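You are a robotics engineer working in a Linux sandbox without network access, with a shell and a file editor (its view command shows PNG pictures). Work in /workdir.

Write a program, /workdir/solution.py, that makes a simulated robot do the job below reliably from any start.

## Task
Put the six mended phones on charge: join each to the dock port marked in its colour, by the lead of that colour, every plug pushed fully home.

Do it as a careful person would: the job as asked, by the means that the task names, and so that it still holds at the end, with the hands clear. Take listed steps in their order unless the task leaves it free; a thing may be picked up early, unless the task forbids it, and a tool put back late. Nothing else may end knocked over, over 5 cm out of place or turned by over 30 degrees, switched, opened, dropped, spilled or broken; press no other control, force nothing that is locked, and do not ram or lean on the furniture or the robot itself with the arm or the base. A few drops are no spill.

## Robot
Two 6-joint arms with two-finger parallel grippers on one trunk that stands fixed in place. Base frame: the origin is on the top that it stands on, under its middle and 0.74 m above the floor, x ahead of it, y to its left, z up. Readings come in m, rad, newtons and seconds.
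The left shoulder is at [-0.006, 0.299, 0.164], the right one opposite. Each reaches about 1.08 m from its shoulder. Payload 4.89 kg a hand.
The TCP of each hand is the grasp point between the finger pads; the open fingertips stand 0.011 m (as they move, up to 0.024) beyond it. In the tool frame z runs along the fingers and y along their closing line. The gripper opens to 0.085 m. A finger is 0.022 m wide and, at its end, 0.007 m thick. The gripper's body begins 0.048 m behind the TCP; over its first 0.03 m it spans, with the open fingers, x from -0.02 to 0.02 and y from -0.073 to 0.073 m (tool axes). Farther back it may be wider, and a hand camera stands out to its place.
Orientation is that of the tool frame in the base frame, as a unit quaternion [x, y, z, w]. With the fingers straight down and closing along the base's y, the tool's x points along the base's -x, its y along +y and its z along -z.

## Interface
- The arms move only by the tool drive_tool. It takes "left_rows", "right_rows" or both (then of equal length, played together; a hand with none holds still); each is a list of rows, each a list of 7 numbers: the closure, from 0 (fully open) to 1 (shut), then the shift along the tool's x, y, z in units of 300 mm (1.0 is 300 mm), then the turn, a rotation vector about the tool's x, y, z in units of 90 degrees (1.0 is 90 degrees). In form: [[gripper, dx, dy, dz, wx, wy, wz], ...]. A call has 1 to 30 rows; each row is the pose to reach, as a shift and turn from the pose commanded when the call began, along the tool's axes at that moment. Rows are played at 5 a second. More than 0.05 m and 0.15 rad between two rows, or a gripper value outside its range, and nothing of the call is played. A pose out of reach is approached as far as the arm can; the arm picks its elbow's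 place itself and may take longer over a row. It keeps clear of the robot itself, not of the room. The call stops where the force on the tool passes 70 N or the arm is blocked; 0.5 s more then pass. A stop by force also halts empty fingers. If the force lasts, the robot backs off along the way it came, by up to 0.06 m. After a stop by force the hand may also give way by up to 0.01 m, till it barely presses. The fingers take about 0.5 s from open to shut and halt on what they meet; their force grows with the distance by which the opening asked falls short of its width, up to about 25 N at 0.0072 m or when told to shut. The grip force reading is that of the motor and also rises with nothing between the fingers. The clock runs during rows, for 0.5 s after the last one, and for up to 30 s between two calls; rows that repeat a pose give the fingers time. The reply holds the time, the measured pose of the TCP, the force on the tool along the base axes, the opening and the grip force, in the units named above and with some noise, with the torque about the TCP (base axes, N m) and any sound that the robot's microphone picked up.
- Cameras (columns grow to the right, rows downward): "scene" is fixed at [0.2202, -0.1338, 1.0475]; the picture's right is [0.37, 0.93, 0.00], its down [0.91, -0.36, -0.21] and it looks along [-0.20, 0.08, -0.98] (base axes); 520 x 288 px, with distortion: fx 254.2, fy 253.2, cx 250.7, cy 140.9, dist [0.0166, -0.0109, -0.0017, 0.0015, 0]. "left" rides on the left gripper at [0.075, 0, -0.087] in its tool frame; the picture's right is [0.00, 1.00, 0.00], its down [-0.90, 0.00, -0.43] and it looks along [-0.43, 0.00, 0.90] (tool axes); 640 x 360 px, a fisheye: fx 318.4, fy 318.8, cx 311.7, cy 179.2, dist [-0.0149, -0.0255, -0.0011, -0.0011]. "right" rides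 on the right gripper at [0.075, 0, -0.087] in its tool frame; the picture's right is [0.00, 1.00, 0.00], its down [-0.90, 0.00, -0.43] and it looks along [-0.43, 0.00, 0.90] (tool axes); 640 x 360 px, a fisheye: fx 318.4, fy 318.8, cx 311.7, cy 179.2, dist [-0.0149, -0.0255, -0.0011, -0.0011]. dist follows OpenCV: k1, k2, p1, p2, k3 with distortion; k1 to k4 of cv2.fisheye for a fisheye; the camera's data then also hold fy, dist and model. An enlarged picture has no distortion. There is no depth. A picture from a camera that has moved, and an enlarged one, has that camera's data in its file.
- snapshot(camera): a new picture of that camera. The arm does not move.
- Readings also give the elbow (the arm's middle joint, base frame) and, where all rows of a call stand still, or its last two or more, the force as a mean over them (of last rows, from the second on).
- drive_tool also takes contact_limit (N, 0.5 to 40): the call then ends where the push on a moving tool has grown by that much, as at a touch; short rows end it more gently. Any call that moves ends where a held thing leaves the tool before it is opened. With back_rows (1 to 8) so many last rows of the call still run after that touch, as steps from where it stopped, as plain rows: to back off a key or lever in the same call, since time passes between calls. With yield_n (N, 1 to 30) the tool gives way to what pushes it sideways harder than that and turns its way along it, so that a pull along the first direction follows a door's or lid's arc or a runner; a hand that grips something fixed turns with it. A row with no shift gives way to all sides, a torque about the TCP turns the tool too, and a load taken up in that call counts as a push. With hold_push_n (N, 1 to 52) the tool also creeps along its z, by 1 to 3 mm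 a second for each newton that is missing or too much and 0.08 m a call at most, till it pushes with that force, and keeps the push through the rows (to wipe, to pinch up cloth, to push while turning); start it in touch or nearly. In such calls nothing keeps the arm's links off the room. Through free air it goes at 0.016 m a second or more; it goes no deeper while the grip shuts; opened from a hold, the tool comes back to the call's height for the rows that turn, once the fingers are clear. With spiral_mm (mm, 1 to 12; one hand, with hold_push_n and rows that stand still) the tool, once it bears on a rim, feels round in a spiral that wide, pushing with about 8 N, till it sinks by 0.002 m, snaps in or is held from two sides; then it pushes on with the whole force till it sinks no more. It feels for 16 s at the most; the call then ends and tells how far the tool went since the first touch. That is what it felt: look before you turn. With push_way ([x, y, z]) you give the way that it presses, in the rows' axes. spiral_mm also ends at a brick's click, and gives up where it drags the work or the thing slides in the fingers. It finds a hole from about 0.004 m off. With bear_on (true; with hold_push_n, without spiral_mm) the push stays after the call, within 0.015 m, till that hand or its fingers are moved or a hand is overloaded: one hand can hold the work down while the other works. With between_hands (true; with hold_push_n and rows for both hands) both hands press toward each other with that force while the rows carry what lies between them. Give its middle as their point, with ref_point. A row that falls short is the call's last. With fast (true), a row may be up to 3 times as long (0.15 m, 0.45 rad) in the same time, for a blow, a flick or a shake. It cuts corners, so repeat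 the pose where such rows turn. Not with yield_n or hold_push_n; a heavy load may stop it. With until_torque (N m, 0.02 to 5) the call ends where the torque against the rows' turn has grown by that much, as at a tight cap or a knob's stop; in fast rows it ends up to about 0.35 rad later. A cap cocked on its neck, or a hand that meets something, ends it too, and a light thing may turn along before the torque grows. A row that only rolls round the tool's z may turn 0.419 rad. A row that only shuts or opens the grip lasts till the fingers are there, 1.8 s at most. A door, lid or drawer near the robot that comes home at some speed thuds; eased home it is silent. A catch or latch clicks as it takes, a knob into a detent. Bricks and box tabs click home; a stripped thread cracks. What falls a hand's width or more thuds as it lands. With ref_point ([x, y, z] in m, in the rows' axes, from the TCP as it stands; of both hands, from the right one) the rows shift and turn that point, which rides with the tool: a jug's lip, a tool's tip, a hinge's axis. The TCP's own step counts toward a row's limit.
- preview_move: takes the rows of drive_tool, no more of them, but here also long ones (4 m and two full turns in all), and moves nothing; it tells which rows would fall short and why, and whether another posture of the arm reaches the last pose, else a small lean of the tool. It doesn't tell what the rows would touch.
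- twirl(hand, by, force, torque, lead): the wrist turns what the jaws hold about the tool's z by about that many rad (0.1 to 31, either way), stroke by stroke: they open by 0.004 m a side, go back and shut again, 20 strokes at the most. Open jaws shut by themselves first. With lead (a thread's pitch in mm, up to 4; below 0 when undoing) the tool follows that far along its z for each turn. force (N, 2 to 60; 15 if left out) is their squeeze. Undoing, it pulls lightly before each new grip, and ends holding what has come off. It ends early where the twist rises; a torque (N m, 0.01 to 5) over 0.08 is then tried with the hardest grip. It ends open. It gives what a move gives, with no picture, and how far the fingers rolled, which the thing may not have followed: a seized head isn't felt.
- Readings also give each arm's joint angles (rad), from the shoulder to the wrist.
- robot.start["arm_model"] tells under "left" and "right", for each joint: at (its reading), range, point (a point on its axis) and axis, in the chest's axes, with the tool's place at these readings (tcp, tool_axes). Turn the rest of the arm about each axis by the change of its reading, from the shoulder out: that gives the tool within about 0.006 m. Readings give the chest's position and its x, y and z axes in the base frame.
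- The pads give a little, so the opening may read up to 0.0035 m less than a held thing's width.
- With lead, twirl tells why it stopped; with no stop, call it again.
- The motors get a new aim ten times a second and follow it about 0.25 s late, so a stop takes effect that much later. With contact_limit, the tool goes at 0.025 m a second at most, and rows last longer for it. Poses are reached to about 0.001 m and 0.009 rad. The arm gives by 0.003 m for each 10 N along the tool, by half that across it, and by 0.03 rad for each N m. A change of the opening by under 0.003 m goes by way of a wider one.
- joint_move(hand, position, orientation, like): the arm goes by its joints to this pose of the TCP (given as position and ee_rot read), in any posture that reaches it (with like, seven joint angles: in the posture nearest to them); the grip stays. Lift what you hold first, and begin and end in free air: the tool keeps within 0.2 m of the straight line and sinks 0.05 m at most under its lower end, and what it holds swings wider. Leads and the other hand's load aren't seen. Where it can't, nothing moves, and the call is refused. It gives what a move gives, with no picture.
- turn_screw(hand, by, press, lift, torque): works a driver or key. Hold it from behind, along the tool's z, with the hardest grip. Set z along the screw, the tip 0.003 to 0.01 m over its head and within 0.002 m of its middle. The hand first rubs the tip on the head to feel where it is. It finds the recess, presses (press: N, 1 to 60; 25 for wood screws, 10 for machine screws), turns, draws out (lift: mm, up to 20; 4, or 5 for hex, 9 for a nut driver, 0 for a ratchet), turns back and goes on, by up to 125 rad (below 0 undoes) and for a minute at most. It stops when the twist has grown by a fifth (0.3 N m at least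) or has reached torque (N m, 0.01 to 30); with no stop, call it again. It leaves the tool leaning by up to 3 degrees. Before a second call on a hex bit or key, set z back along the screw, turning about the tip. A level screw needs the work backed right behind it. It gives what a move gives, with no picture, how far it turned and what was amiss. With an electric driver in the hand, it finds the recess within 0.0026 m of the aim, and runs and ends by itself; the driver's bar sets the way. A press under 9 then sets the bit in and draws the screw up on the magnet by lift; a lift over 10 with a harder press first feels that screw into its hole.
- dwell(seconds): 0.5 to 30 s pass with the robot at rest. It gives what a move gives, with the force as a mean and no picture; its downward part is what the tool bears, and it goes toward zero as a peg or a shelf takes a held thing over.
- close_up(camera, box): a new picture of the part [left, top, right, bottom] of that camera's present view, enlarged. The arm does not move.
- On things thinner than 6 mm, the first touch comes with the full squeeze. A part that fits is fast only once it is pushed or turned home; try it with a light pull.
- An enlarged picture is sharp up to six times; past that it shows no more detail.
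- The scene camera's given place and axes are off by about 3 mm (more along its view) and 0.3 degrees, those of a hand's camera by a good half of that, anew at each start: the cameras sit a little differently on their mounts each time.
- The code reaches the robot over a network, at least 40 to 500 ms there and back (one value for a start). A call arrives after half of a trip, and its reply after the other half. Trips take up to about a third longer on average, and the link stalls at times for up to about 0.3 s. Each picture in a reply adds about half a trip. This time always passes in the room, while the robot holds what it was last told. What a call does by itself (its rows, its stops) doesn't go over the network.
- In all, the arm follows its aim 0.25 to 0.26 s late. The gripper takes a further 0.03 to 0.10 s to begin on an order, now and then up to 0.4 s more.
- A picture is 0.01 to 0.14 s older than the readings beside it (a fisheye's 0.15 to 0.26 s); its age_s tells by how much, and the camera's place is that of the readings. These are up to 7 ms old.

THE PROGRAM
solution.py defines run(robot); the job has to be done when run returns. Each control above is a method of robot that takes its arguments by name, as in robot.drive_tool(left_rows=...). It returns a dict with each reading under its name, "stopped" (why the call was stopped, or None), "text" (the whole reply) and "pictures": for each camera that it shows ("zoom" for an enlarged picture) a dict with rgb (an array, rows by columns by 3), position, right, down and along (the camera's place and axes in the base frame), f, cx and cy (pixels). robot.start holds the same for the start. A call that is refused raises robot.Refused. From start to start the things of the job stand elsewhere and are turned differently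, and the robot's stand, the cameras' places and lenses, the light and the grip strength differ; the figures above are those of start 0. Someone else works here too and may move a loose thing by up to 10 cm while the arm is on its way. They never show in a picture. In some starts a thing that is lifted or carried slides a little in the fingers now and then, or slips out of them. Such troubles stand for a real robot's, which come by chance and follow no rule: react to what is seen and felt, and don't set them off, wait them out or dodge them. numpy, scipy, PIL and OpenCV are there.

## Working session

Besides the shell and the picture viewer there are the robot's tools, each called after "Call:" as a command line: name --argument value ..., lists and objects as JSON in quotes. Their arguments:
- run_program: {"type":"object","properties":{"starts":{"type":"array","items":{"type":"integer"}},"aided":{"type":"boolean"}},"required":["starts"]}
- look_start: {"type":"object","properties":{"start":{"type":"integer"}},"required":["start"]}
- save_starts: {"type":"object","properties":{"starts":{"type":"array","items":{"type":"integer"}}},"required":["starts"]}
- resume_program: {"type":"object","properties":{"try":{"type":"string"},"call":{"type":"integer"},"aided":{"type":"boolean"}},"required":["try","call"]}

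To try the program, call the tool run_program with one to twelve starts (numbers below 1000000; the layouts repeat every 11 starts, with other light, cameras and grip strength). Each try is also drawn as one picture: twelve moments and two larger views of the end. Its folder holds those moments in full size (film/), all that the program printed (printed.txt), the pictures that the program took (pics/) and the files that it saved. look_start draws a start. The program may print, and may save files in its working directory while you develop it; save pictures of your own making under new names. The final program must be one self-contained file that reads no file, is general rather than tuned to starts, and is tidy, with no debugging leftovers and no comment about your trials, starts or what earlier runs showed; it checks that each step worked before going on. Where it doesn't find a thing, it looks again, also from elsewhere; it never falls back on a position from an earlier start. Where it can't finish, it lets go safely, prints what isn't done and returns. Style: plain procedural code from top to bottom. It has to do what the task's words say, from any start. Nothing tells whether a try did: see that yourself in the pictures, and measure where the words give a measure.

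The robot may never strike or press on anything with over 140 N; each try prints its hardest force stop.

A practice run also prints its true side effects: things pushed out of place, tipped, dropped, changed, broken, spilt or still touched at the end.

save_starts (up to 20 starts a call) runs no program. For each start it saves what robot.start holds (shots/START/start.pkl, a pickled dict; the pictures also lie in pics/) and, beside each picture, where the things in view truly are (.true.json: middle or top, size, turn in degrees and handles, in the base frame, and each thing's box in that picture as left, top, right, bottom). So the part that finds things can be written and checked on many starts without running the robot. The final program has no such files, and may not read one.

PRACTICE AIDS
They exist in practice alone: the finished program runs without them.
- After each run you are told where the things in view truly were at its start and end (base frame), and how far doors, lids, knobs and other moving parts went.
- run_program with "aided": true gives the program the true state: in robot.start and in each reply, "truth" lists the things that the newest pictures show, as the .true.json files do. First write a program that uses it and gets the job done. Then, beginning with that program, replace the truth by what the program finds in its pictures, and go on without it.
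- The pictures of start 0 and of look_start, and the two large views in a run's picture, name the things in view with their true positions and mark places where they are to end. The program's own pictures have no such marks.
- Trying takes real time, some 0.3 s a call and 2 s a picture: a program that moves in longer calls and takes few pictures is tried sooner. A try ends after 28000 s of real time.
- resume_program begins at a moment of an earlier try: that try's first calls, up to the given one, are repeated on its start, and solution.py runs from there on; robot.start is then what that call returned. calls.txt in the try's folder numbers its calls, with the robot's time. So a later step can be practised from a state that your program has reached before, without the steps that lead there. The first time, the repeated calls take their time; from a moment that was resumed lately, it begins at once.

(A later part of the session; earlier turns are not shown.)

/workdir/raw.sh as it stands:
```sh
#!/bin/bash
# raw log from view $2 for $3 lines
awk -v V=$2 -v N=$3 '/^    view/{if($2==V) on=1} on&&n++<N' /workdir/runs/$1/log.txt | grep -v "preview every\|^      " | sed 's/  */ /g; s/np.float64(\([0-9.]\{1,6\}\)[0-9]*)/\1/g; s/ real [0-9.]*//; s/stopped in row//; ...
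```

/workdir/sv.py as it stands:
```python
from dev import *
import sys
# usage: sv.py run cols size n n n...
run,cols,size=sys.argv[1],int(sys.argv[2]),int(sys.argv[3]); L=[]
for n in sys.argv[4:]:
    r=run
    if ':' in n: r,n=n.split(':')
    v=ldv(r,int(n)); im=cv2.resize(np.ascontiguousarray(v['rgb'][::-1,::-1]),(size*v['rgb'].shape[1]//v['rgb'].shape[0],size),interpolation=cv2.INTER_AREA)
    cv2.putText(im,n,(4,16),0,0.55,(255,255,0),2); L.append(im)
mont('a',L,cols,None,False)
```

Call:
run_program --starts '[11,12,13,14,15,16,17,18,19,20,21]' --aided true

```text
start 11: the program ran to its end; ended at 1039 s after 571 calls; force stops 0; side effects: none; picture: runs/023_start11/film.png
truly, at the start (base frame, m): red charging lead middle [0.084, 0.049, 0.002]; red small plug middle [0.171, 0.055, 0.004], turned -101.0 degrees; red large plug middle [0.162, 0.01, 0.005], turned -101.0 degrees; yellow charging lead middle [0.062, 0.281, 0.002]; yellow small plug middle [0.15, 0.274, 0.004], turned -109.0 degrees; yellow large plug middle [0.134, 0.231, 0.005], turned -109.0 degrees; green charging lead middle [0.1, -0.173, 0.002]; green small plug middle [0.166, -0.121, 0.004], turned -61.0 degrees; green large plug middle [0.189, -0.161, 0.005], turned -61.0 degrees; blue charging lead middle [0.067, 0.172, 0.002]; blue small plug middle [0.154, 0.18, 0.004], turned -99.0 degrees; blue large plug middle [0.146, 0.135, 0.005], turned -99.0 degrees; white charging lead middle [0.029, -0.268, 0.002]; white small plug middle [0.095, -0.211, 0.004], turned -65.0 degrees; white large plug middle [0.115, -0.253, 0.005], turned -65.0 degrees; purple charging lead middle [0.057, -0.07, 0.002]
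truly, at the end (base frame, m): red charging lead middle [0.129, 0.171, 0.038]; red small plug middle [0.206, 0.233, 0.072], turned -89.0 degrees; red large plug middle [0.208, 0.104, 0.03], turned -90.0 degrees; yellow charging lead middle [0.134, 0.167, 0.029]; yellow small plug middle [0.206, 0.148, 0.069], turned -90.0 degrees; yellow large plug middle [0.207, 0.192, 0.031], turned -89.0 degrees; green charging lead middle [0.129, 0.052, 0.033]; green small plug middle [0.208, 0.059, 0.07], turned -90.0 degrees; green large plug middle [0.208, 0.016, 0.03], turned -90.0 degrees; blue charging lead middle [0.131, -0.092, 0.037]; blue small plug middle [0.207, -0.028, 0.071], turned -89.0 degrees; blue large plug middle [0.208, -0.16, 0.031], turned -91.0 degrees; white charging lead middle [0.136, -0.094, 0.029]; white small plug middle [0.207, -0.116, 0.07], turned -90.0 degrees; white large plug middle [0.208, -0.072, 0.031], turned -90.0 degrees; purple charging lead middle [0.127, -0.219, 0.031]
All six phones are on charge.

start 12: the program ran to its end; ended at 1121 s after 580 calls; force stops 0; side effects: none; picture: runs/023_start12/film.png
truly, at the start (base frame, m): red charging lead middle [0.017, 0.072, 0.002]; red small plug middle [0.102, 0.053, 0.004], turned -118.0 degrees; red large plug middle [0.081, 0.012, 0.005], turned -118.0 degrees; yellow charging lead middle [0.019, 0.234, 0.002]; yellow small plug middle [0.093, 0.281, 0.004], turned -73.0 degrees; yellow large plug middle [0.107, 0.237, 0.005], turned -73.0 degrees; green charging lead middle [0.109, -0.141, 0.002]; green small plug middle [0.194, -0.122, 0.004], turned -92.0 degrees; green large plug middle [0.193, -0.168, 0.005], turned -92.0 degrees; blue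 charging lead middle [0.113, 0.184, 0.002]; blue small plug middle [0.169, 0.251, 0.004], turned -55.0 degrees; blue large plug middle [0.196, 0.214, 0.005], turned -55.0 degrees; white charging lead middle [0.008, -0.215, 0.002]; white small plug middle [0.093, -0.195, 0.004], turned -92.0 degrees; white large plug middle [0.092, -0.241, 0.005], turned -92.0 degrees; purple charging lead middle [0.116, -0.002, 0.002]
truly, at the end (base frame, m): red charging lead middle [0.132, 0.174, 0.028]; red small plug middle [0.207, 0.235, 0.07], turned -90.0 degrees; red large plug middle [0.208, 0.105, 0.029], turned -91.0 degrees; yellow charging lead middle [0.137, 0.172, 0.03]; yellow small plug middle [0.207, 0.148, 0.069], turned -90.0 degrees; yellow large plug middle [0.207, 0.192, 0.03], turned -89.0 degrees; green charging lead middle [0.127, 0.041, 0.031]; green small plug middle [0.206, 0.061, 0.07], turned -90.0 degrees; green large plug middle [0.208, 0.016, 0.03], turned -90.0 degrees; blue charging lead middle [0.133, -0.094, 0.029]; blue small plug middle [0.207, -0.028, 0.07], turned -85.0 degrees; blue large plug middle [0.208, -0.16, 0.031], turned -91.0 degrees; white charging lead middle [0.137, -0.097, 0.03]; white small plug middle [0.207, -0.117, 0.069], turned -90.0 degrees; white large plug middle [0.207, -0.072, 0.031], turned -90.0 degrees; purple charging lead middle [0.14, -0.259, 0.029]
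All six phones are on charge.

start 13: the program ran to its end; ended at 1166 s after 758 calls; force stops 0; side effects: none; picture: runs/023_start13/film.png
truly, at the start (base frame, m): red charging lead middle [0.013, 0.066, 0.003]; red small plug middle [0.098, 0.089, 0.004], turned -91.0 degrees; red large plug middle [0.099, 0.042, 0.005], turned -91.0 degrees; yellow charging lead middle [-0.005, 0.19, 0.002]; yellow small plug middle [0.049, 0.259, 0.004], turned -53.0 degrees; yellow large plug middle [0.077, 0.222, 0.005], turned -53.0 degrees; green charging lead middle [0.088, -0.184, 0.002]; green small plug middle [0.158, -0.135, 0.004], turned -66.0 degrees; green large plug middle [0.177, -0.177, 0.005], turned -66.0 degrees; blue charging lead middle [0.104, 0.099, 0.002]; blue small plug middle [0.19, 0.083, 0.004], turned -115.0 degrees; blue large plug middle [0.171, 0.041, 0.005], turned -115.0 degrees; white charging lead middle [0.002, -0.27, 0.002]; white small plug middle [0.075, -0.223, 0.004], turned -72.0 degrees; white large plug middle [0.09, -0.267, 0.005], turned -72.0 degrees; purple charging lead middle [0.103, -0.065, 0.002]
truly, at the end (base frame, m): red charging lead middle [0.106, 0.141, 0.011]; red small plug middle [0.148, 0.234, 0.005], turned -56.0 degrees; red large plug middle [0.208, 0.104, 0.031], turned -90.0 degrees; yellow charging lead middle [0.127, 0.206, 0.008]; yellow small plug middle [0.169, 0.145, 0.004], turned -160.0 degrees; yellow large plug middle [0.208, 0.192, 0.03], turned -90.0 degrees; green charging lead middle [0.103, 0.03, 0.026]; green small plug middle [0.152, 0.059, 0.068], turned -90.0 degrees; green large plug middle [0.208, 0.016, 0.03], turned -90.0 degrees; blue charging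 lead middle [0.104, -0.135, 0.009]; blue small plug middle [0.136, -0.039, 0.004], turned -40.0 degrees; blue large plug middle [0.207, -0.16, 0.031], turned -90.0 degrees; white charging lead middle [0.135, -0.098, 0.028]; white small plug middle [0.207, -0.116, 0.07], turned -90.0 degrees; white large plug middle [0.207, -0.072, 0.029], turned -91.0 degrees; purple charging lead middle [0.114, -0.234, 0.009]
Not pushed home: red small plug, yellow small plug, green small plug, blue small plug, purple small plug

start 14: the program ran to its end; ended at 1044 s after 597 calls; force stops 0; side effects: none; picture: runs/023_start14/film.png
truly, at the start (base frame, m): red charging lead middle [0.071, 0.064, 0.002]; red small plug middle [0.158, 0.055, 0.004], turned -108.0 degrees; red large plug middle [0.144, 0.014, 0.005], turned -111.0 degrees; yellow charging lead middle [0.081, 0.241, 0.002]; yellow small plug middle [0.147, 0.298, 0.004], turned -65.0 degrees; yellow large plug middle [0.167, 0.257, 0.005], turned -65.0 degrees; green charging lead middle [0.041, -0.153, 0.002]; green small plug middle [0.127, -0.136, 0.004], turned -94.0 degrees; green large plug middle [0.124, -0.182, 0.005], turned -94.0 degrees; blue charging lead middle [0.079, 0.148, 0.002]; blue small plug middle [0.159, 0.195, 0.004], turned -70.0 degrees; blue large plug middle [0.161, 0.147, 0.005], turned -69.0 degrees; white charging lead middle [0.108, -0.268, 0.002]; white small plug middle [0.183, -0.223, 0.004], turned -74.0 degrees; white large plug middle [0.196, -0.267, 0.005], turned -74.0 degrees; purple charging lead middle [0.024, -0.067, 0.002]
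truly, at the end (base frame, m): red charging lead middle [0.13, 0.171, 0.032]; red small plug middle [0.206, 0.235, 0.069], turned -89.0 degrees; red large plug middle [0.207, 0.105, 0.03], turned -91.0 degrees; yellow charging lead middle [0.135, 0.171, 0.029]; yellow small plug middle [0.207, 0.148, 0.068], turned -90.0 degrees; yellow large plug middle [0.207, 0.192, 0.03], turned -89.0 degrees; green charging lead middle [0.127, 0.042, 0.032]; green small plug middle [0.206, 0.06, 0.069], turned -89.0 degrees; green large plug middle [0.208, 0.016, 0.03], turned -90.0 degrees; blue charging lead middle [0.132, -0.091, 0.027]; blue small plug middle [0.206, -0.028, 0.069], turned -90.0 degrees; blue large plug middle [0.207, -0.159, 0.03], turned -91.0 degrees; white charging lead middle [0.138, -0.096, 0.028]; white small plug middle [0.207, -0.117, 0.069], turned -89.0 degrees; white large plug middle [0.207, -0.072, 0.031], turned -90.0 degrees; purple charging lead middle [0.127, -0.22, 0.029]
All six phones are on charge.

start 15: the program ran to its end; ended at 1017 s after 639 calls; force stops 0; side effects: none; picture: runs/023_start15/film.png
truly, at the start (base frame, m): red charging lead middle [0.111, 0.072, 0.002]; red small plug middle [0.199, 0.064, 0.004], turned -110.0 degrees; red large plug middle [0.183, 0.021, 0.005], turned -110.0 degrees; yellow charging lead middle [0.106, 0.255, 0.002]; yellow small plug middle [0.174, 0.311, 0.004], turned -66.0 degrees; yellow large plug middle [0.193, 0.269, 0.005], turned -66.0 degrees; green charging lead middle [0.063, -0.117, 0.003]; green small plug middle [0.148, -0.136, 0.004], turned -118.0 degrees; green large plug middle [0.127, -0.177, 0.005], turned -118.0 degrees; blue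 charging lead middle [0.06, 0.149, 0.002]; blue small plug middle [0.126, 0.205, 0.004], turned -65.0 degrees; blue large plug middle [0.146, 0.163, 0.005], turned -65.0 degrees; white charging lead middle [0.115, -0.285, 0.002]; white small plug middle [0.197, -0.257, 0.004], turned -86.0 degrees; white large plug middle [0.2, -0.303, 0.005], turned -86.0 degrees; purple charging lead middle [0.064, -0.064, 0.003]
truly, at the end (base frame, m): red charging lead middle [0.108, 0.149, 0.012]; red small plug middle [0.156, 0.242, 0.005], turned -55.0 degrees; red large plug middle [0.207, 0.104, 0.031], turned -90.0 degrees; yellow charging lead middle [0.128, 0.209, 0.009]; yellow small plug middle [0.167, 0.145, 0.004], turned -163.0 degrees; yellow large plug middle [0.208, 0.192, 0.031], turned -90.0 degrees; green charging lead middle [0.116, 0.033, 0.009]; green small plug middle [0.186, 0.077, 0.004], turned -83.0 degrees; green large plug middle [0.208, 0.016, 0.031], turned -90.0 degrees; blue charging lead middle [0.114, -0.119, 0.011]; blue small plug middle [0.161, -0.02, 0.005], turned -39.0 degrees; blue large plug middle [0.208, -0.16, 0.031], turned -90.0 degrees; white charging lead middle [0.127, -0.059, 0.008]; white small plug middle [0.185, -0.104, 0.004], turned -144.0 degrees; white large plug middle [0.208, -0.072, 0.031], turned -90.0 degrees; purple charging lead middle [0.115, -0.24, 0.01]
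Not pushed home: red small plug, yellow small plug, green small plug, blue small plug, purple small plug, white small plug

start 16: the program ran to its end; ended at 973 s after 573 calls; force stops 0; side effects: none; picture: runs/023_start16/film.png
truly, at the start (base frame, m): red charging lead middle [0.104, 0.004, 0.002]; red small plug middle [0.171, 0.06, 0.004], turned -65.0 degrees; red large plug middle [0.191, 0.018, 0.005], turned -65.0 degrees; yellow charging lead middle [-0.009, 0.278, 0.002]; yellow small plug middle [0.078, 0.263, 0.004], turned -115.0 degrees; yellow large plug middle [0.059, 0.221, 0.005], turned -115.0 degrees; green charging lead middle [-0.018, -0.126, 0.002]; green small plug middle [0.065, -0.1, 0.004], turned -88.0 degrees; green large plug middle [0.067, -0.146, 0.005], turned -88.0 degrees; blue charging lead middle [-0.013, 0.15, 0.002]; blue small plug middle [0.075, 0.145, 0.004], turned -108.0 degrees; blue large plug middle [0.06, 0.101, 0.005], turned -108.0 degrees; white charging lead middle [0.029, -0.266, 0.002]; white small plug middle [0.09, -0.203, 0.004], turned -59.0 degrees; white large plug middle [0.113, -0.243, 0.005], turned -59.0 degrees; purple charging lead middle [0.113, -0.079, 0.002]
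truly, at the end (base frame, m): red charging lead middle [0.13, 0.172, 0.038]; red small plug middle [0.207, 0.235, 0.071], turned -89.0 degrees; red large plug middle [0.208, 0.104, 0.03], turned -90.0 degrees; yellow charging lead middle [0.134, 0.17, 0.029]; yellow small plug middle [0.207, 0.148, 0.07], turned -90.0 degrees; yellow large plug middle [0.207, 0.192, 0.03], turned -90.0 degrees; green charging lead middle [0.127, 0.04, 0.031]; green small plug middle [0.207, 0.06, 0.07], turned -90.0 degrees; green large plug middle [0.207, 0.016, 0.03], turned -89.0 degrees; blue charging lead middle [0.132, -0.093, 0.033]; blue small plug middle [0.208, -0.028, 0.07], turned -89.0 degrees; blue large plug middle [0.207, -0.159, 0.031], turned -91.0 degrees; white charging lead middle [0.137, -0.094, 0.03]; white small plug middle [0.207, -0.116, 0.069], turned -89.0 degrees; white large plug middle [0.208, -0.072, 0.031], turned -90.0 degrees; purple charging lead middle [0.128, -0.219, 0.03]
All six phones are on charge.

start 17: the program ran to its end; ended at 969 s after 568 calls; force stops 0; side effects: none; picture: runs/023_start17/film.png
truly, at the start (base frame, m): red charging lead middle [0.05, 0.071, 0.003]; red small plug middle [0.137, 0.064, 0.004], turned -111.0 degrees; red large plug middle [0.121, 0.021, 0.005], turned -109.0 degrees; yellow charging lead middle [0.032, 0.235, 0.003]; yellow small plug middle [0.119, 0.26, 0.004], turned -89.0 degrees; yellow large plug middle [0.115, 0.202, 0.005], turned -95.0 degrees; green charging lead middle [0.075, -0.101, 0.002]; green small plug middle [0.159, -0.127, 0.004], turned -123.0 degrees; green large plug middle [0.134, -0.166, 0.005], turned -122.0 degrees; blue charging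 lead middle [0.104, 0.194, 0.002]; blue small plug middle [0.181, 0.229, 0.004], turned -85.0 degrees; blue large plug middle [0.194, 0.182, 0.005], turned -83.0 degrees; white charging lead middle [0.06, -0.272, 0.002]; white small plug middle [0.137, -0.229, 0.004], turned -76.0 degrees; white large plug middle [0.148, -0.274, 0.005], turned -76.0 degrees; purple charging lead middle [0.111, 0.011, 0.002]
truly, at the end (base frame, m): red charging lead middle [0.129, 0.172, 0.038]; red small plug middle [0.207, 0.236, 0.07], turned -88.0 degrees; red large plug middle [0.207, 0.104, 0.03], turned -92.0 degrees; yellow charging lead middle [0.133, 0.168, 0.029]; yellow small plug middle [0.207, 0.148, 0.069], turned -90.0 degrees; yellow large plug middle [0.207, 0.192, 0.03], turned -89.0 degrees; green charging lead middle [0.128, 0.042, 0.029]; green small plug middle [0.207, 0.06, 0.069], turned -89.0 degrees; green large plug middle [0.209, 0.016, 0.03], turned -90.0 degrees; blue charging lead middle [0.133, -0.092, 0.029]; blue small plug middle [0.207, -0.028, 0.07], turned -88.0 degrees; blue large plug middle [0.208, -0.159, 0.031], turned -91.0 degrees; white charging lead middle [0.138, -0.096, 0.028]; white small plug middle [0.206, -0.117, 0.068], turned -90.0 degrees; white large plug middle [0.207, -0.072, 0.03], turned -90.0 degrees; purple charging lead middle [0.127, -0.219, 0.031]
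All six phones are on charge.

start 18: the program ran to its end; ended at 1099 s after 652 calls; force stops 0; side effects: none; picture: runs/023_start18/film.png
truly, at the start (base frame, m): red charging lead middle [0.104, 0.017, 0.002]; red small plug middle [0.185, 0.052, 0.004], turned -82.0 degrees; red large plug middle [0.192, 0.007, 0.005], turned -82.0 degrees; yellow charging lead middle [0.071, 0.283, 0.002]; yellow small plug middle [0.159, 0.285, 0.004], turned -103.0 degrees; yellow large plug middle [0.148, 0.241, 0.005], turned -103.0 degrees; green charging lead middle [-0.023, -0.086, 0.002]; green small plug middle [0.059, -0.054, 0.004], turned -84.0 degrees; green large plug middle [0.064, -0.1, 0.005], turned -84.0 degrees; blue charging lead middle [0.08, 0.178, 0.002]; blue small plug middle [0.166, 0.166, 0.004], turned -113.0 degrees; blue large plug middle [0.148, 0.123, 0.005], turned -113.0 degrees; white charging lead middle [0.054, -0.249, 0.002]; white small plug middle [0.137, -0.276, 0.004], turned -123.0 degrees; white large plug middle [0.112, -0.314, 0.005], turned -123.0 degrees; purple charging lead middle [0.117, -0.129, 0.002]
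truly, at the end (base frame, m): red charging lead middle [0.131, 0.172, 0.032]; red small plug middle [0.206, 0.235, 0.07], turned -88.0 degrees; red large plug middle [0.208, 0.104, 0.03], turned -90.0 degrees; yellow charging lead middle [0.136, 0.172, 0.031]; yellow small plug middle [0.207, 0.147, 0.069], turned -89.0 degrees; yellow large plug middle [0.207, 0.192, 0.031], turned -89.0 degrees; green charging lead middle [0.127, 0.04, 0.029]; green small plug middle [0.207, 0.06, 0.068], turned -90.0 degrees; green large plug middle [0.207, 0.016, 0.031], turned -89.0 degrees; blue charging lead middle [0.132, -0.095, 0.03]; blue small plug middle [0.207, -0.028, 0.069], turned -87.0 degrees; blue large plug middle [0.207, -0.16, 0.031], turned -90.0 degrees; white charging lead middle [0.139, -0.098, 0.031]; white small plug middle [0.207, -0.116, 0.071], turned -90.0 degrees; white large plug middle [0.207, -0.072, 0.031], turned -90.0 degrees; purple charging lead middle [0.133, -0.22, 0.032]
All six phones are on charge.

start 19: the program ran to its end; ended at 1056 s after 575 calls; force stops 0; side effects: none; picture: runs/023_start19/film.png
truly, at the start (base frame, m): red charging lead middle [0.07, 0.057, 0.002]; red small plug middle [0.158, 0.06, 0.004], turned -103.0 degrees; red large plug middle [0.148, 0.015, 0.005], turned -103.0 degrees; yellow charging lead middle [0.013, 0.267, 0.002]; yellow small plug middle [0.096, 0.297, 0.004], turned -85.0 degrees; yellow large plug middle [0.1, 0.251, 0.005], turned -85.0 degrees; green charging lead middle [-0.011, -0.073, 0.003]; green small plug middle [0.076, -0.056, 0.004], turned -92.0 degrees; green large plug middle [0.07, -0.1, 0.005], turned -92.0 degrees; blue charging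 lead middle [0.026, 0.164, 0.002]; blue small plug middle [0.112, 0.18, 0.004], turned -95.0 degrees; blue large plug middle [0.108, 0.134, 0.005], turned -95.0 degrees; white charging lead middle [0.121, -0.241, 0.002]; white small plug middle [0.2, -0.278, 0.004], turned -130.0 degrees; white large plug middle [0.171, -0.313, 0.005], turned -130.0 degrees; purple charging lead middle [0.072, -0.06, 0.002]
truly, at the end (base frame, m): red charging lead middle [0.13, 0.169, 0.034]; red small plug middle [0.207, 0.235, 0.07], turned -85.0 degrees; red large plug middle [0.207, 0.104, 0.031], turned -91.0 degrees; yellow charging lead middle [0.135, 0.168, 0.031]; yellow small plug middle [0.207, 0.147, 0.07], turned -90.0 degrees; yellow large plug middle [0.207, 0.192, 0.03], turned -90.0 degrees; green charging lead middle [0.126, 0.04, 0.032]; green small plug middle [0.206, 0.059, 0.069], turned -90.0 degrees; green large plug middle [0.207, 0.016, 0.029], turned -89.0 degrees; blue charging lead middle [0.132, -0.094, 0.028]; blue small plug middle [0.207, -0.03, 0.069], turned -86.0 degrees; blue large plug middle [0.207, -0.159, 0.03], turned -92.0 degrees; white charging lead middle [0.137, -0.097, 0.028]; white small plug middle [0.207, -0.115, 0.068], turned -90.0 degrees; white large plug middle [0.208, -0.072, 0.029], turned -90.0 degrees; purple charging lead middle [0.128, -0.22, 0.03]
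All six phones are on charge.

start 20: the program ran to its end; ended at 1105 s after 580 calls; force stops 0; side effects: none; picture: runs/023_start20/film.png
truly, at the start (base frame, m): red charging lead middle [0.024, 0.067, 0.002]; red small plug middle [0.112, 0.073, 0.004], turned -101.0 degrees; red large plug middle [0.103, 0.028, 0.005], turned -101.0 degrees; yellow charging lead middle [0.016, 0.239, 0.003]; yellow small plug middle [0.103, 0.267, 0.004], turned -86.0 degrees; yellow large plug middle [0.098, 0.211, 0.005], turned -92.0 degrees; green charging lead middle [0.084, -0.161, 0.002]; green small plug middle [0.17, -0.145, 0.004], turned -95.0 degrees; green large plug middle [0.166, -0.191, 0.005], turned -96.0 degrees; blue charging lead middle [0.105, 0.208, 0.002]; blue small plug middle [0.192, 0.201, 0.004], turned -110.0 degrees; blue large plug middle [0.177, 0.157, 0.005], turned -109.0 degrees; white charging lead middle [0.022, -0.216, 0.002]; white small plug middle [0.107, -0.235, 0.004], turned -118.0 degrees; white large plug middle [0.086, -0.276, 0.005], turned -118.0 degrees; purple charging lead middle [0.116, -0.088, 0.002]
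truly, at the end (base frame, m): red charging lead middle [0.129, 0.172, 0.038]; red small plug middle [0.207, 0.235, 0.07], turned -89.0 degrees; red large plug middle [0.207, 0.104, 0.03], turned -91.0 degrees; yellow charging lead middle [0.134, 0.169, 0.029]; yellow small plug middle [0.207, 0.147, 0.069], turned -90.0 degrees; yellow large plug middle [0.208, 0.192, 0.03], turned -90.0 degrees; green charging lead middle [0.127, 0.042, 0.032]; green small plug middle [0.206, 0.06, 0.07], turned -92.0 degrees; green large plug middle [0.208, 0.016, 0.03], turned -90.0 degrees; blue charging lead middle [0.133, -0.09, 0.027]; blue small plug middle [0.207, -0.028, 0.069], turned -89.0 degrees; blue large plug middle [0.208, -0.159, 0.03], turned -91.0 degrees; white charging lead middle [0.138, -0.094, 0.03]; white small plug middle [0.207, -0.116, 0.07], turned -90.0 degrees; white large plug middle [0.209, -0.072, 0.03], turned -90.0 degrees; purple charging lead middle [0.128, -0.219, 0.029]
All six phones are on charge.

start 21: the program ran to its end; ended at 1180 s after 606 calls; force stops 0; side effects: none; picture: runs/023_start21/film.png
truly, at the start (base frame, m): red charging lead middle [0.099, 0.058, 0.002]; red small plug middle [0.183, 0.084, 0.004], turned -88.0 degrees; red large plug middle [0.185, 0.038, 0.005], turned -88.0 degrees; yellow charging lead middle [-0.033, 0.185, 0.002]; yellow small plug middle [0.054, 0.198, 0.004], turned -96.0 degrees; yellow large plug middle [0.049, 0.152, 0.005], turned -96.0 degrees; green charging lead middle [0.03, -0.164, 0.003]; green small plug middle [0.115, -0.139, 0.004], turned -89.0 degrees; green large plug middle [0.113, -0.187, 0.005], turned -88.0 degrees; blue charging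 lead middle [0.108, 0.17, 0.003]; blue small plug middle [0.156, 0.238, 0.004], turned -53.0 degrees; blue large plug middle [0.184, 0.201, 0.005], turned -53.0 degrees; white charging lead middle [0.097, -0.276, 0.002]; white small plug middle [0.177, -0.241, 0.004], turned -81.0 degrees; white large plug middle [0.184, -0.287, 0.005], turned -81.0 degrees; purple charging lead middle [0.116, -0.187, 0.002]
truly, at the end (base frame, m): red charging lead middle [0.129, 0.169, 0.038]; red small plug middle [0.207, 0.235, 0.07], turned -87.0 degrees; red large plug middle [0.208, 0.104, 0.03], turned -90.0 degrees; yellow charging lead middle [0.134, 0.169, 0.031]; yellow small plug middle [0.206, 0.148, 0.069], turned -89.0 degrees; yellow large plug middle [0.207, 0.192, 0.029], turned -90.0 degrees; green charging lead middle [0.127, 0.04, 0.031]; green small plug middle [0.206, 0.06, 0.069], turned -89.0 degrees; green large plug middle [0.208, 0.016, 0.031], turned -90.0 degrees; blue charging lead middle [0.132, -0.093, 0.039]; blue small plug middle [0.207, -0.027, 0.07], turned -89.0 degrees; blue large plug middle [0.207, -0.159, 0.031], turned -91.0 degrees; white charging lead middle [0.134, -0.099, 0.028]; white small plug middle [0.207, -0.115, 0.068], turned -90.0 degrees; white large plug middle [0.207, -0.072, 0.031], turned -90.0 degrees; purple charging lead middle [0.127, -0.22, 0.029]
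All six phones are on charge.
```

```bash
cd /workdir && python fl.py 023 | cut -c1-420
```

```text
023_start11 Lwl> Rbl> Ryl Rrl Rgl Lpl Lwl Rbl Rgs Rws Rys Lps Lbs Rrs t 994.5 | All six phones are on charge.
023_start12 Lwl> Lpl Rbl> Ryl Rrl Rgl Lwl Rbl Rws Rys Rgs Lps Lbs Rrs t 1068.5 | All six phones are on charge.
023_start13 Lpl> Rbl> Rrl> Ryl Rrl Lgl Lwl Lpl Rbl Rws Rgs! Rgl! Lgl! Lgl! Rgl! Rgl! Lgl! Lgl! Rgl! t 1111.0 | Not pushed home: red small plug, yellow small plug, green small plug, blue small plug, purple small plug
  F v76 | right green small port | v79 (192,66,4° s0.87 c0.0) | short 0.8 | v80 tilt 90 | touch [1.8 0.7 -0. ] | p 8 - [6.1 -2. 7.9]
  v84  note: lay anew green small None
  F v84 | right green large port
  F v97 | left green large port
  F v110 | left green large port
  F v123 | right green large port
  F v136 | right green large port
  F v149 | left green large port
  F v162 | left green large port
  F v175 | right green large port
023_start14 Lwl> Rbl> Ryl Rrl Lgl Lpl Lwl Rbl Rws! Rgs Rys Lws Lps Lbs Rrs t 1002.5 | All six phones are on charge.
  F v65 | right white small port | v68 (167,-122,-70° s0.98 c0.0) | short 0.8 | stopped in row 10 (right hand): the held thing left the tool; the commanded pose is now th
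023_start15 Lwl> Rbl> Ryl Rrl Lgl Lpl! Lwl! Rbl Rwl Rwl! Rwl! Lpl Lwl! Lwl! Rwl! Rwl! t 978.0 | Not pushed home: red small plug, yellow small plug, green small plug, blue small plug, purple small plug, white small plug
  F v44 | left purple large port | v47 (173,-71,66° s0.82 c0.0) | short -0.1 | v48 tilt None | touch [1.7 -0.1 -0.7] | stopped in row 3 (left hand): the held thing left the tool; the commanded pose is now the  | p 8 - [6. 5.6 0.3]
  F v51 | left white large port | v54 (346,374,4° s0.95 c0.0) | short 0.4 | v55 tilt 86 | touch [1.8 0. 0.4] | p 8 - [8.8 -0.9 1.5]
  D v65 | right white large port | v68 (152,-74,0° s0.99 c0.187) | short 3.2 | v69 tilt 84 | touch [1. -0.2 0.4] | p 8 - [9.3 0.9 0.4] | p 17 snap [11.1 0.9 0.6]
  v73  note: lay anew white small ([184.0, -104.0, 4.0], -54, 0.0)
  F v73 | right white large port
  F v86 | right white large port
  F v106 | left white large port
  F v119 | left white large port
  F v132 | right white large port
  F v145 | right white large port
023_start16 Lwl> Lpl Rbl> Ryl Rrl Rgl Lwl Rbl Rws Rys Rgs Lps Lbs Rrs t 933.5 | All six phones are on charge.
  D v58 | right blue large port | v61 (346,-417,5° s0.85 c0.0) | short 0.5 | v62 tilt 86 | touch [0.4 -0.6 0.1] | p 8 - [8.2 0.6 1.3] | p 17 - [9. 0.7 1. ] | p 25 snap [9.1 0.7 0.9]
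023_start17 Lwl> Lpl Rbl> Ryl Rrl Lgl Lwl Rbl Rws Rys Rgs Lps Lbs Rrs t 928.4 | All six phones are on charge.
023_start18 Lpl> Rbl> Ryl Rrl Rgl Lwl! Lwl! Lws Lpl Rwl Rbl Rys Rws Rgs Lps Lbs Rrs t 1056.6 | All six phones are on charge.
  F v44 | left white large port | no reach 9
  F v49 | left white large port | no reach 9
023_start19 Lpl> Rbl> Ryl Rrl Rgl Lwl Lpl Rbl Rgs Rws Rys Lps Lbs Rrs t 1008.8 | All six phones are on charge.
  D v37 | right green large port | v40 (82,-105,-64° s0.88 c0.0) | short -0.2 | v41 tilt 107 | touch [0.3 -0.1 -1. ] | p 8 - [2.7 -0.6 -3.2] | p 17 - [4.9 -1. -2.7] | p 25 snap [7.9 -1.3 -2.3]
023_start20 Lpl> Rbl> Ryl Rrl Lgl Lwl Lpl Rbl Rgs Rws Rys Lps Lbs Rrs t 1051.8 | All six phones are on charge.
023_start21 Lwl> Rbl> Ryl Rrl Lgl! Lpl Lwl Rbl Rgl Rgs Rws Rys Lps Lbs Rrs t 1128.6 | All six phones are on charge.
  F v37 | left green large port | v40 (113,-188,2° s0.87 c0.045) | short -0.0 | v41 tilt 87 | touch [0.1 -0.1 0.7] | p 8 - [8.2 0.1 1.5]
```

```bash
cd /workdir; ./raw.sh 023_start13 80 13 250; echo; ./raw.sh 023_start15 48 9 250; echo; ./raw.sh 023_start15 55 8 250; echo; ./raw.sh 023_start14 68 14 250; python sv.py 023_start13 4 310 80 82 84 023_start15:47 023_start15:48 023_start15:73 023_start14:68 023_start19:41
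```

```text
 view 80
 grip [([0.193, 0.061, 0.071], -90.0, 90)] [27.2 0.4 -0.8]
 r [0.2046 0.0606 0.0916] [0. 0. 0.] err [-4.7 0.7 -0. ] F [-0.5, -0.2, -1.6] w 0.0117 t 732.2  11 (right hand): TOUCH
 touch [ 1.8 0.7 -0. ]
 r [0.1999 0.0606 0.0916] [0. 0. 0.] err [ 4.3 -2. 7.9] F [-10.1, 1.7, -1.3] w 0.0117 t 749.4 ['the right tool went since the first touch: [0.0036, -0.0024, 0.0074]']
 pushed 8 False [ 6.1 -2. 7.9]
 r [0.1842 0.0585 0.0995] [ 0. 1. -3.] err [ 3.9 0.9 -0.5] F [4.9, 5.2, -1.8] w 0.0117 t 751.8 
FAILED ('right', 'green', 'small', 'port')
 r [0.1479 0.0585 0.0995] [0. 0. 0.] err [ 3.2 -0.7 0.6] F [3.8, 3.3, -0.6] w 0.0117 t 753.5 
 r [0.1479 0.0585 0.0569] [0. 0. 0.] err [ 1.6 -0.6 35.3] F [0.5, 3.2, -0.5] w 0.0117 t 755.0  5 (right hand): TOUCH
 r [0.1479 0.0585 0.0922] [0. 0. 0.] err [ 1.5 -1.8 -0.1] F [-0.3, 0.2, -0.3] w 0.0220 t 756.2 
 r [0.1494 0.0567 0.128 ] [ 0. -0. -0.] err [ 1. 1.3 -0.7] F [-0.3, 0.6, 0.1] w 0.0220 t 758.0 

 view 48
 grip [] [0. 0. 0.]
 l [ 0.1986 -0.247 0.0504] [-0. -9. 0.] err [-7.3 -0.1 -0.7] F [-0.8, -0.4, 0.0] w 0.0158 t 432.1  10 (left hand): TOUCH
 touch [ 1.7 -0.1 -0.7]
 l [ 0.1913 -0.247 0.0505] [-0. -9. 0.] err [4.3 5.6 0.2] F [0.5, -0.4, 1.1] w 0.0001 t 438.6  3 (left hand): the held thing left the tool [0.0039, 0.0056, 0.0011]']
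 pushed 8 False [6. 5.6 0.3]
 l [ 0.1756 -0.2414 0.0507] [-1. -8. 2.] err [-0.1 -0.5 0.6] F [-0.3, 0.8, 0.0] w 0.0001 t 441.0 
FAILED ('left', 'purple', 'large', 'port')
 l [ 0.1756 -0.2414 0.0507] [-1. -8. 2.] err [-0.1 -0.5 0.5] F [0.1, 0.3, 0.3] w 0.0102 t 442.2 

 view 55
 grip [([0.191, -0.071, 0.03], -90.0, 86)] [28.7 0.3 -0.4]
 l [ 0.2027 -0.0713 0.0497] [-0. 0. 0.] err [-7.2 0. 0.4] F [0.8, 0.5, 2.3] w 0.0159 t 499.3  9 (left hand): TOUCH
 touch [1.8 0. 0.4]
 l [ 0.1955 -0.0712 0.0497] [-0. 0. 0.] err [ 7. -1. 1.5] F [-6.9, 0.4, 0.3] w 0.0159 t 516.5 ['the left tool went since the first touch: [0.0057, -0.001, 0.0009]']
 pushed 8 False [ 8.8 -0.9 1.5]
 l [ 0.1825 -0.0722 0.0512] [ 1. 3. -0.] err [2.5 0.1 1.3] F [-0.4, -0.8, 0.3] w 0.0159 t 518.9 
FAILED ('left', 'white', 'large', 'port')

 view 68
 look white small [ 167.3 -121.5 3.5] -70.4 0.0 0.98 (0.0, 0.0218, 0.0) [([0.166, -0.121, 0.004], -160.0, 90)]
 r [ 0.1659 -0.1176 0.118 ] [-45. 0. 0.] err [-0.4 0. 0.2] F [0.6, 0.0, 0.0] w 0.0318 t 630.2 
 r [ 0.1659 -0.1176 0.0371] [-45. 0. 0.] err [ 0. -0.7 0.1] F [-1.1, 0.4, -0.2] w 0.0318 t 634.6 
 r [ 0.1659 -0.1176 0.0241] [-45. 0. 0.] err [-0.1 0.4 0.8] F [0.6, -1.2, 0.0] w 0.0318 t 637.5 
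 short 0.8
 r [ 0.1659 -0.1176 0.0241] [-45. 0. 0.] err [0.3 0.3 0.2] F [-0.5, 0.3, 1.2] w 0.0122 t 638.7 
 r [ 0.1659 -0.1176 0.0441] [-45. 0. 0.] err [ 0.3 -0.2 0. ] F [-0.1, -0.8, -0.1] w 0.0122 t 640.5 
 r [ 0.1901 -0.1161 0.0915] [1. 0. 0.] err [-38.4 -1.7 0.2] F [0.7, 0.8, 0.1] w 0.0000 t 643.0  10 (right hand): the held thing left the tool; the commanded pose is now the measured one 
FAILED ('right', 'white', 'small', 'port')
 r [ 0.1517 -0.1178 0.0917] [-27. -0. 0.] err [0.2 0. 0. ] F [0.4, 1.0, -0.3] w 0.0100 t 644.3 
```

View /workdir/v/a.png

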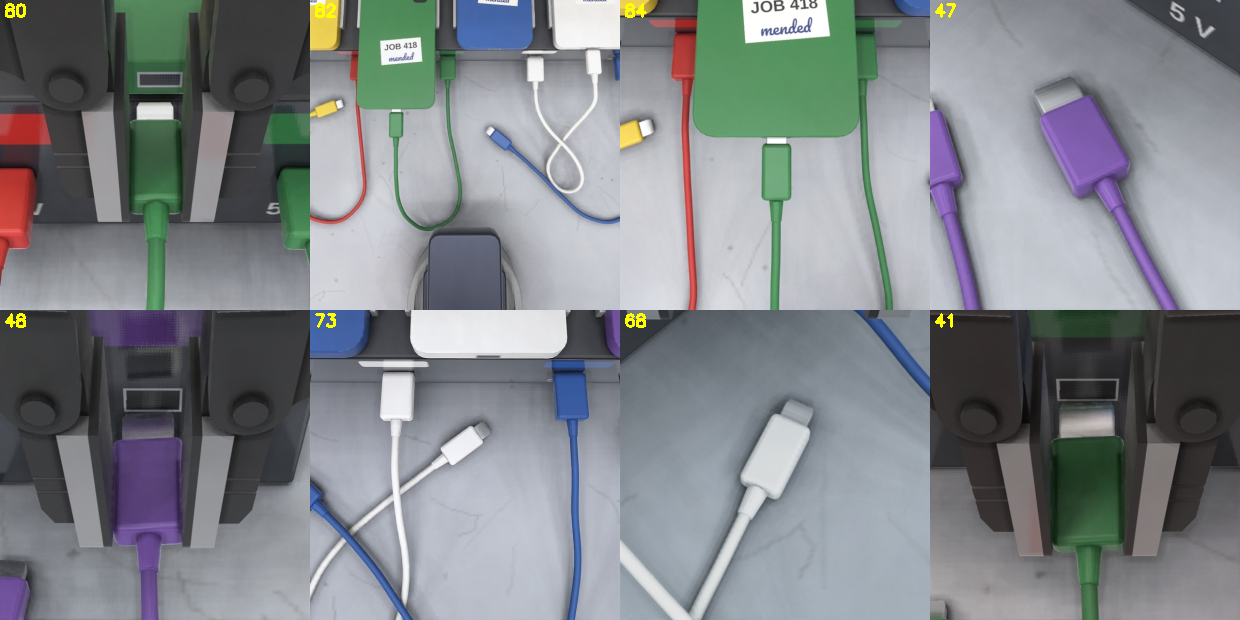

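```bash
cd /workdir && ls && wc -l src/*.py && cat src/head.py src/const.py src/motion.py
```

```text
__pycache__
build.sh
cam.py
dev.py
exp1.py
exp2.py
exp3.py
fl.py
kin.py
lg.sh
lib0.py
lib1.py
lib2.py
mounts.pkl
pics
raw.sh
runs
shots
solution.py
src
src_018
st1.py
st2.py
st3.py
start0
sv.py
t1.py
t10.py
t11.py
t2.py
t3.py
t4.py
t5.py
t6.py
t7.py
t8.py
t9.py
t_cal.py
v
  265 src/camera.py
   24 src/const.py
  143 src/dock.py
   11 src/head.py
  139 src/motion.py
  264 src/plan.py
  343 src/skills.py
 1189 total
from itertools import product

import numpy as np
import cv2
from scipy import ndimage
from scipy.optimize import least_squares
from scipy.spatial.transform import Rotation
import time, pickle  #D
np.set_printoptions(precision=4, suppress=True, linewidth=200)  #D
def log(*a): open("log.txt", "a").write(" ".join(str(x) for x in a) + "\n")  #D

UP = np.array([0.0, 0.0, 1.0])
DOWN = np.diag([-1.0, 1.0, -1.0])
SIDE = {"left": 1, "right": -1}
OTHER = {"left": "right", "right": "left", "large": "small", "small": "large"}

# Hue (degrees) and saturation of each colour once the bench is balanced to grey.
COLOURS = {"red": (2, 1.05), "yellow": (47, 0.85), "green": (126, 0.45), "blue": (221, 0.68),
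           "purple": (269, 0.45), "white": None}

# Length, width and height of a plug's body and metal tip, the size of its port's outline, and how far the
# body must stick out ahead of the TCP for the gripper to stay clear of the dock or the phone.
PLUGS = {"large": {"body": (0.0236, 0.0158, 0.009), "tip": (0.009, 0.012, 0.0045), "rim": (0.0138, 0.0063), "ahead": 0.0175},
         "small": {"body": (0.0217, 0.0118, 0.007), "tip": (0.0065, 0.0083, 0.0026), "rim": (0.0095, 0.0037), "ahead": 0.015}}
PORT_HEIGHT = {"large": 0.03, "small": 0.07}
RIM_BAND = 0.0006
LABEL_HEIGHT = 0.052
PHONE_TOP = 0.075
PLAN_HEIGHT = 0.005
FINGERTIPS = 0.0238
SAFE_HEIGHT = 0.118
HANG_BACK, HANG_DOWN = 0.078, 0.293
NO_CLUTTER = (np.zeros((0, 3)), 0)

JOB = {}


def turn(yaw=0.0, pitch=0.0, roll=0.0):
    return Rotation.from_euler("ZYX", [yaw, pitch, roll]).as_matrix()


def pose(place, yaw=0.0, pitch=0.0, roll=0.0):
    """A hand pose: the TCP's place and how it is turned from fingers down, camera behind."""
    return np.array([*place, yaw, pitch, roll], float)


def wrap(angle):
    return (angle + np.pi) % (2 * np.pi) - np.pi


def measured(hand):
    reply = JOB["reply"]
    return np.array(reply[hand + "_position"]), Rotation.from_quat(reply[hand + "_ee_rot"]).as_matrix()


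def resync(hand):
    """Take the measured pose as the commanded one."""
    arm = JOB[hand]
    arm["place"], arm["axes"] = measured(hand)
    angles = Rotation.from_matrix(arm["axes"] @ DOWN).as_euler("ZYX")
    arm["pose"] = pose(arm["place"], *(arm["pose"][3:] + wrap(angles - arm["pose"][3:])))
    arm["trust"] = 1.0


def rows_to(hand, poses, closure):
    arm = JOB[hand]
    rows = []
    for step in poses:
        shift = arm["axes"].T @ (step[:3] - arm["place"])
        spin = Rotation.from_matrix(arm["axes"].T @ turn(*step[3:]) @ DOWN).as_rotvec()
        if rows and np.linalg.norm(spin - np.array(rows[-1][4:]) * np.pi / 2) > np.pi:
            spin = spin * (1 - 2 * np.pi / np.linalg.norm(spin))
        rows.append([closure, *(shift / 0.3).tolist(), *(spin / (np.pi / 2)).tolist()])
    return rows


def path(start, targets, speed):
    """Poses a row apart along straight lines through the targets, eased in and out."""
    knots = np.array([start, *targets])
    steps = np.diff(knots, axis=0)
    cost = np.maximum(np.linalg.norm(steps[:, :3], axis=1) * 5 / speed, np.abs(steps[:, 3:]).sum(axis=1) / 0.1)
    at = np.r_[0, np.cumsum(cost + 1e-6)]
    count = int(np.ceil(at[-1])) + 2
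    rate = np.minimum(np.minimum(np.arange(count), np.arange(count)[::-1]) * 0.4 + 0.3, 1)
    done = np.cumsum(rate) / rate.sum() * at[-1]
    return np.array([np.interp(done, at, column) for column in knots.T]).T


def take_in(reply):
    """Keep the newest readings, and note a plug heard to snap home or to pop out."""
    JOB["reply"] = reply
    for line in reply["text"].split("\n"):
        JOB["heard"] |= {sound for sound in ("snap", "pop") if line.startswith("heard") and sound in line}


def drive(hand, poses, opening=None, **options):
    """Play the poses and keep track of the commanded pose, which the rows are relative to."""
    arm = JOB[hand]
    if opening is not None:
        arm["closure"] = float(np.clip(1 - opening / 0.085, 0, 1))
    for part in np.array_split(np.array(poses), (len(poses) + 29) // 30):
        start, goal = arm["place"], part[-1]
        t0 = time.time()  #D
        reply = JOB["robot"].drive_tool(**{hand + "_rows": rows_to(hand, part, arm["closure"])}, **options)
        take_in(reply)
        place, axes = measured(hand)
        arm["pose"], arm["place"], arm["axes"] = goal, goal[:3], turn(*goal[3:]) @ DOWN
        miss = place - goal[:3]
        log("    %s %s %s err %s F %s w %.4f t %.1f real %.1f %s %s" % (hand[0], np.round(goal[:3], 4), np.round(np.degrees(goal[3:])), np.round(miss * 1000, 1), reply[hand + "_force"], reply[hand + "_width"], reply["t"], time.time() - t0, (reply["stopped"] or "")[:110], [l for l in reply["text"].split("\n") if l.startswith(("heard", "the "))] or ""))  #D
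        if reply["stopped"] and "on the row's line" in reply["stopped"]:
            way = (goal[:3] - start) / np.linalg.norm(goal[:3] - start)
            arm["place"] = start + way * ((place - start) @ way)
            arm["pose"] = pose(arm["place"], *goal[3:])
            return False
        if reply["stopped"] or np.linalg.norm(miss) > 0.01 or "hold_push_n" in options:
            resync(hand)
            return False
        if np.linalg.norm(reply[hand + "_force"]) < 2.5:
            arm["trust"] = 1 + 1 / (1 / arm["trust"] + (np.linalg.norm(goal[:3] - start) / 0.2) ** 2 + 0.02)
            arm["place"] = goal[:3] + miss / arm["trust"]
            tilt = Rotation.from_matrix(axes @ arm["axes"].T).as_rotvec()
            arm["axes"] = Rotation.from_rotvec(0.4 * tilt).as_matrix() @ arm["axes"]
    return True


def move(hand, *targets, speed=0.2, opening=None):
    return drive(hand, [*path(JOB[hand]["pose"], targets, speed), targets[-1]], opening)


def reaches(hand, *targets):
    poses = path(JOB[hand]["pose"], targets, 0.2)
    poses = poses[np.linspace(0, len(poses) - 1, min(len(poses), 24)).round().astype(int)]
    text = JOB["robot"].preview_move(**{hand + "_rows": rows_to(hand, poses, JOB[hand]["closure"])})["text"]
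    log("    preview", text[:300].replace("\n", " | "))  #D
    return "would fall short" not in text


def swing_path(hand):
    """From over the bench round the arm's own foot to a rest beside it, well above everything."""
    side = SIDE[hand]
    foot = JOB[hand]["foot"]
    angles = np.linspace(-0.7, 2.6, 14)
    radii, heights = np.interp(angles, [0.7, 2.6], [0.3, 0.39]), np.interp(angles, [-0.7, 1.5], [0.36, 0.55])
    return [pose([*(foot + radius * np.array([np.cos(angle), side * np.sin(angle)])), height], side * max(angle - 0.5, 0))
            for angle, radius, height in zip(angles, radii, heights)]


def park(hand):
    now = JOB[hand]["pose"]
    move(hand, pose([now[0], now[1], max(now[2], 0.25)], *now[3:]), *swing_path(hand), speed=0.22)


def take_over(hand):
    """Only one arm at a time fits over the bench: park the other and bring this one out."""
    if JOB["out"] != hand:
        park(JOB["out"])
        move(hand, *swing_path(hand)[::-1], speed=0.22)
        JOB["out"] = hand


def travel(hand, goal, opening=None, detour=True):
    """Up, across and down: the fingertips never sweep low over the phones or the leads."""
    now = JOB[hand]["pose"]
    top = max(now[2], goal[2], SAFE_HEIGHT)
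    if min(now[2], goal[2]) >= SAFE_HEIGHT - 0.003:
        route = [goal]
    else:
        route = [pose([now[0], now[1], max(now[2], SAFE_HEIGHT)], *now[3:]), pose([*goal[:2], max(goal[2], SAFE_HEIGHT)], *goal[3:]), goal]
    if not reaches(hand, *route):
        out = [pose([max(step[0], 0.2), step[1] * 0.8, max(top, 0.2)], *step[3:]) for step in (now, goal)]
        route = [pose([now[0], now[1], top], *now[3:]), *out, pose([*goal[:2], top], *goal[3:]), goal]
        if not detour or not reaches(hand, *route):
            return False
    return move(hand, *route, opening=opening)
```

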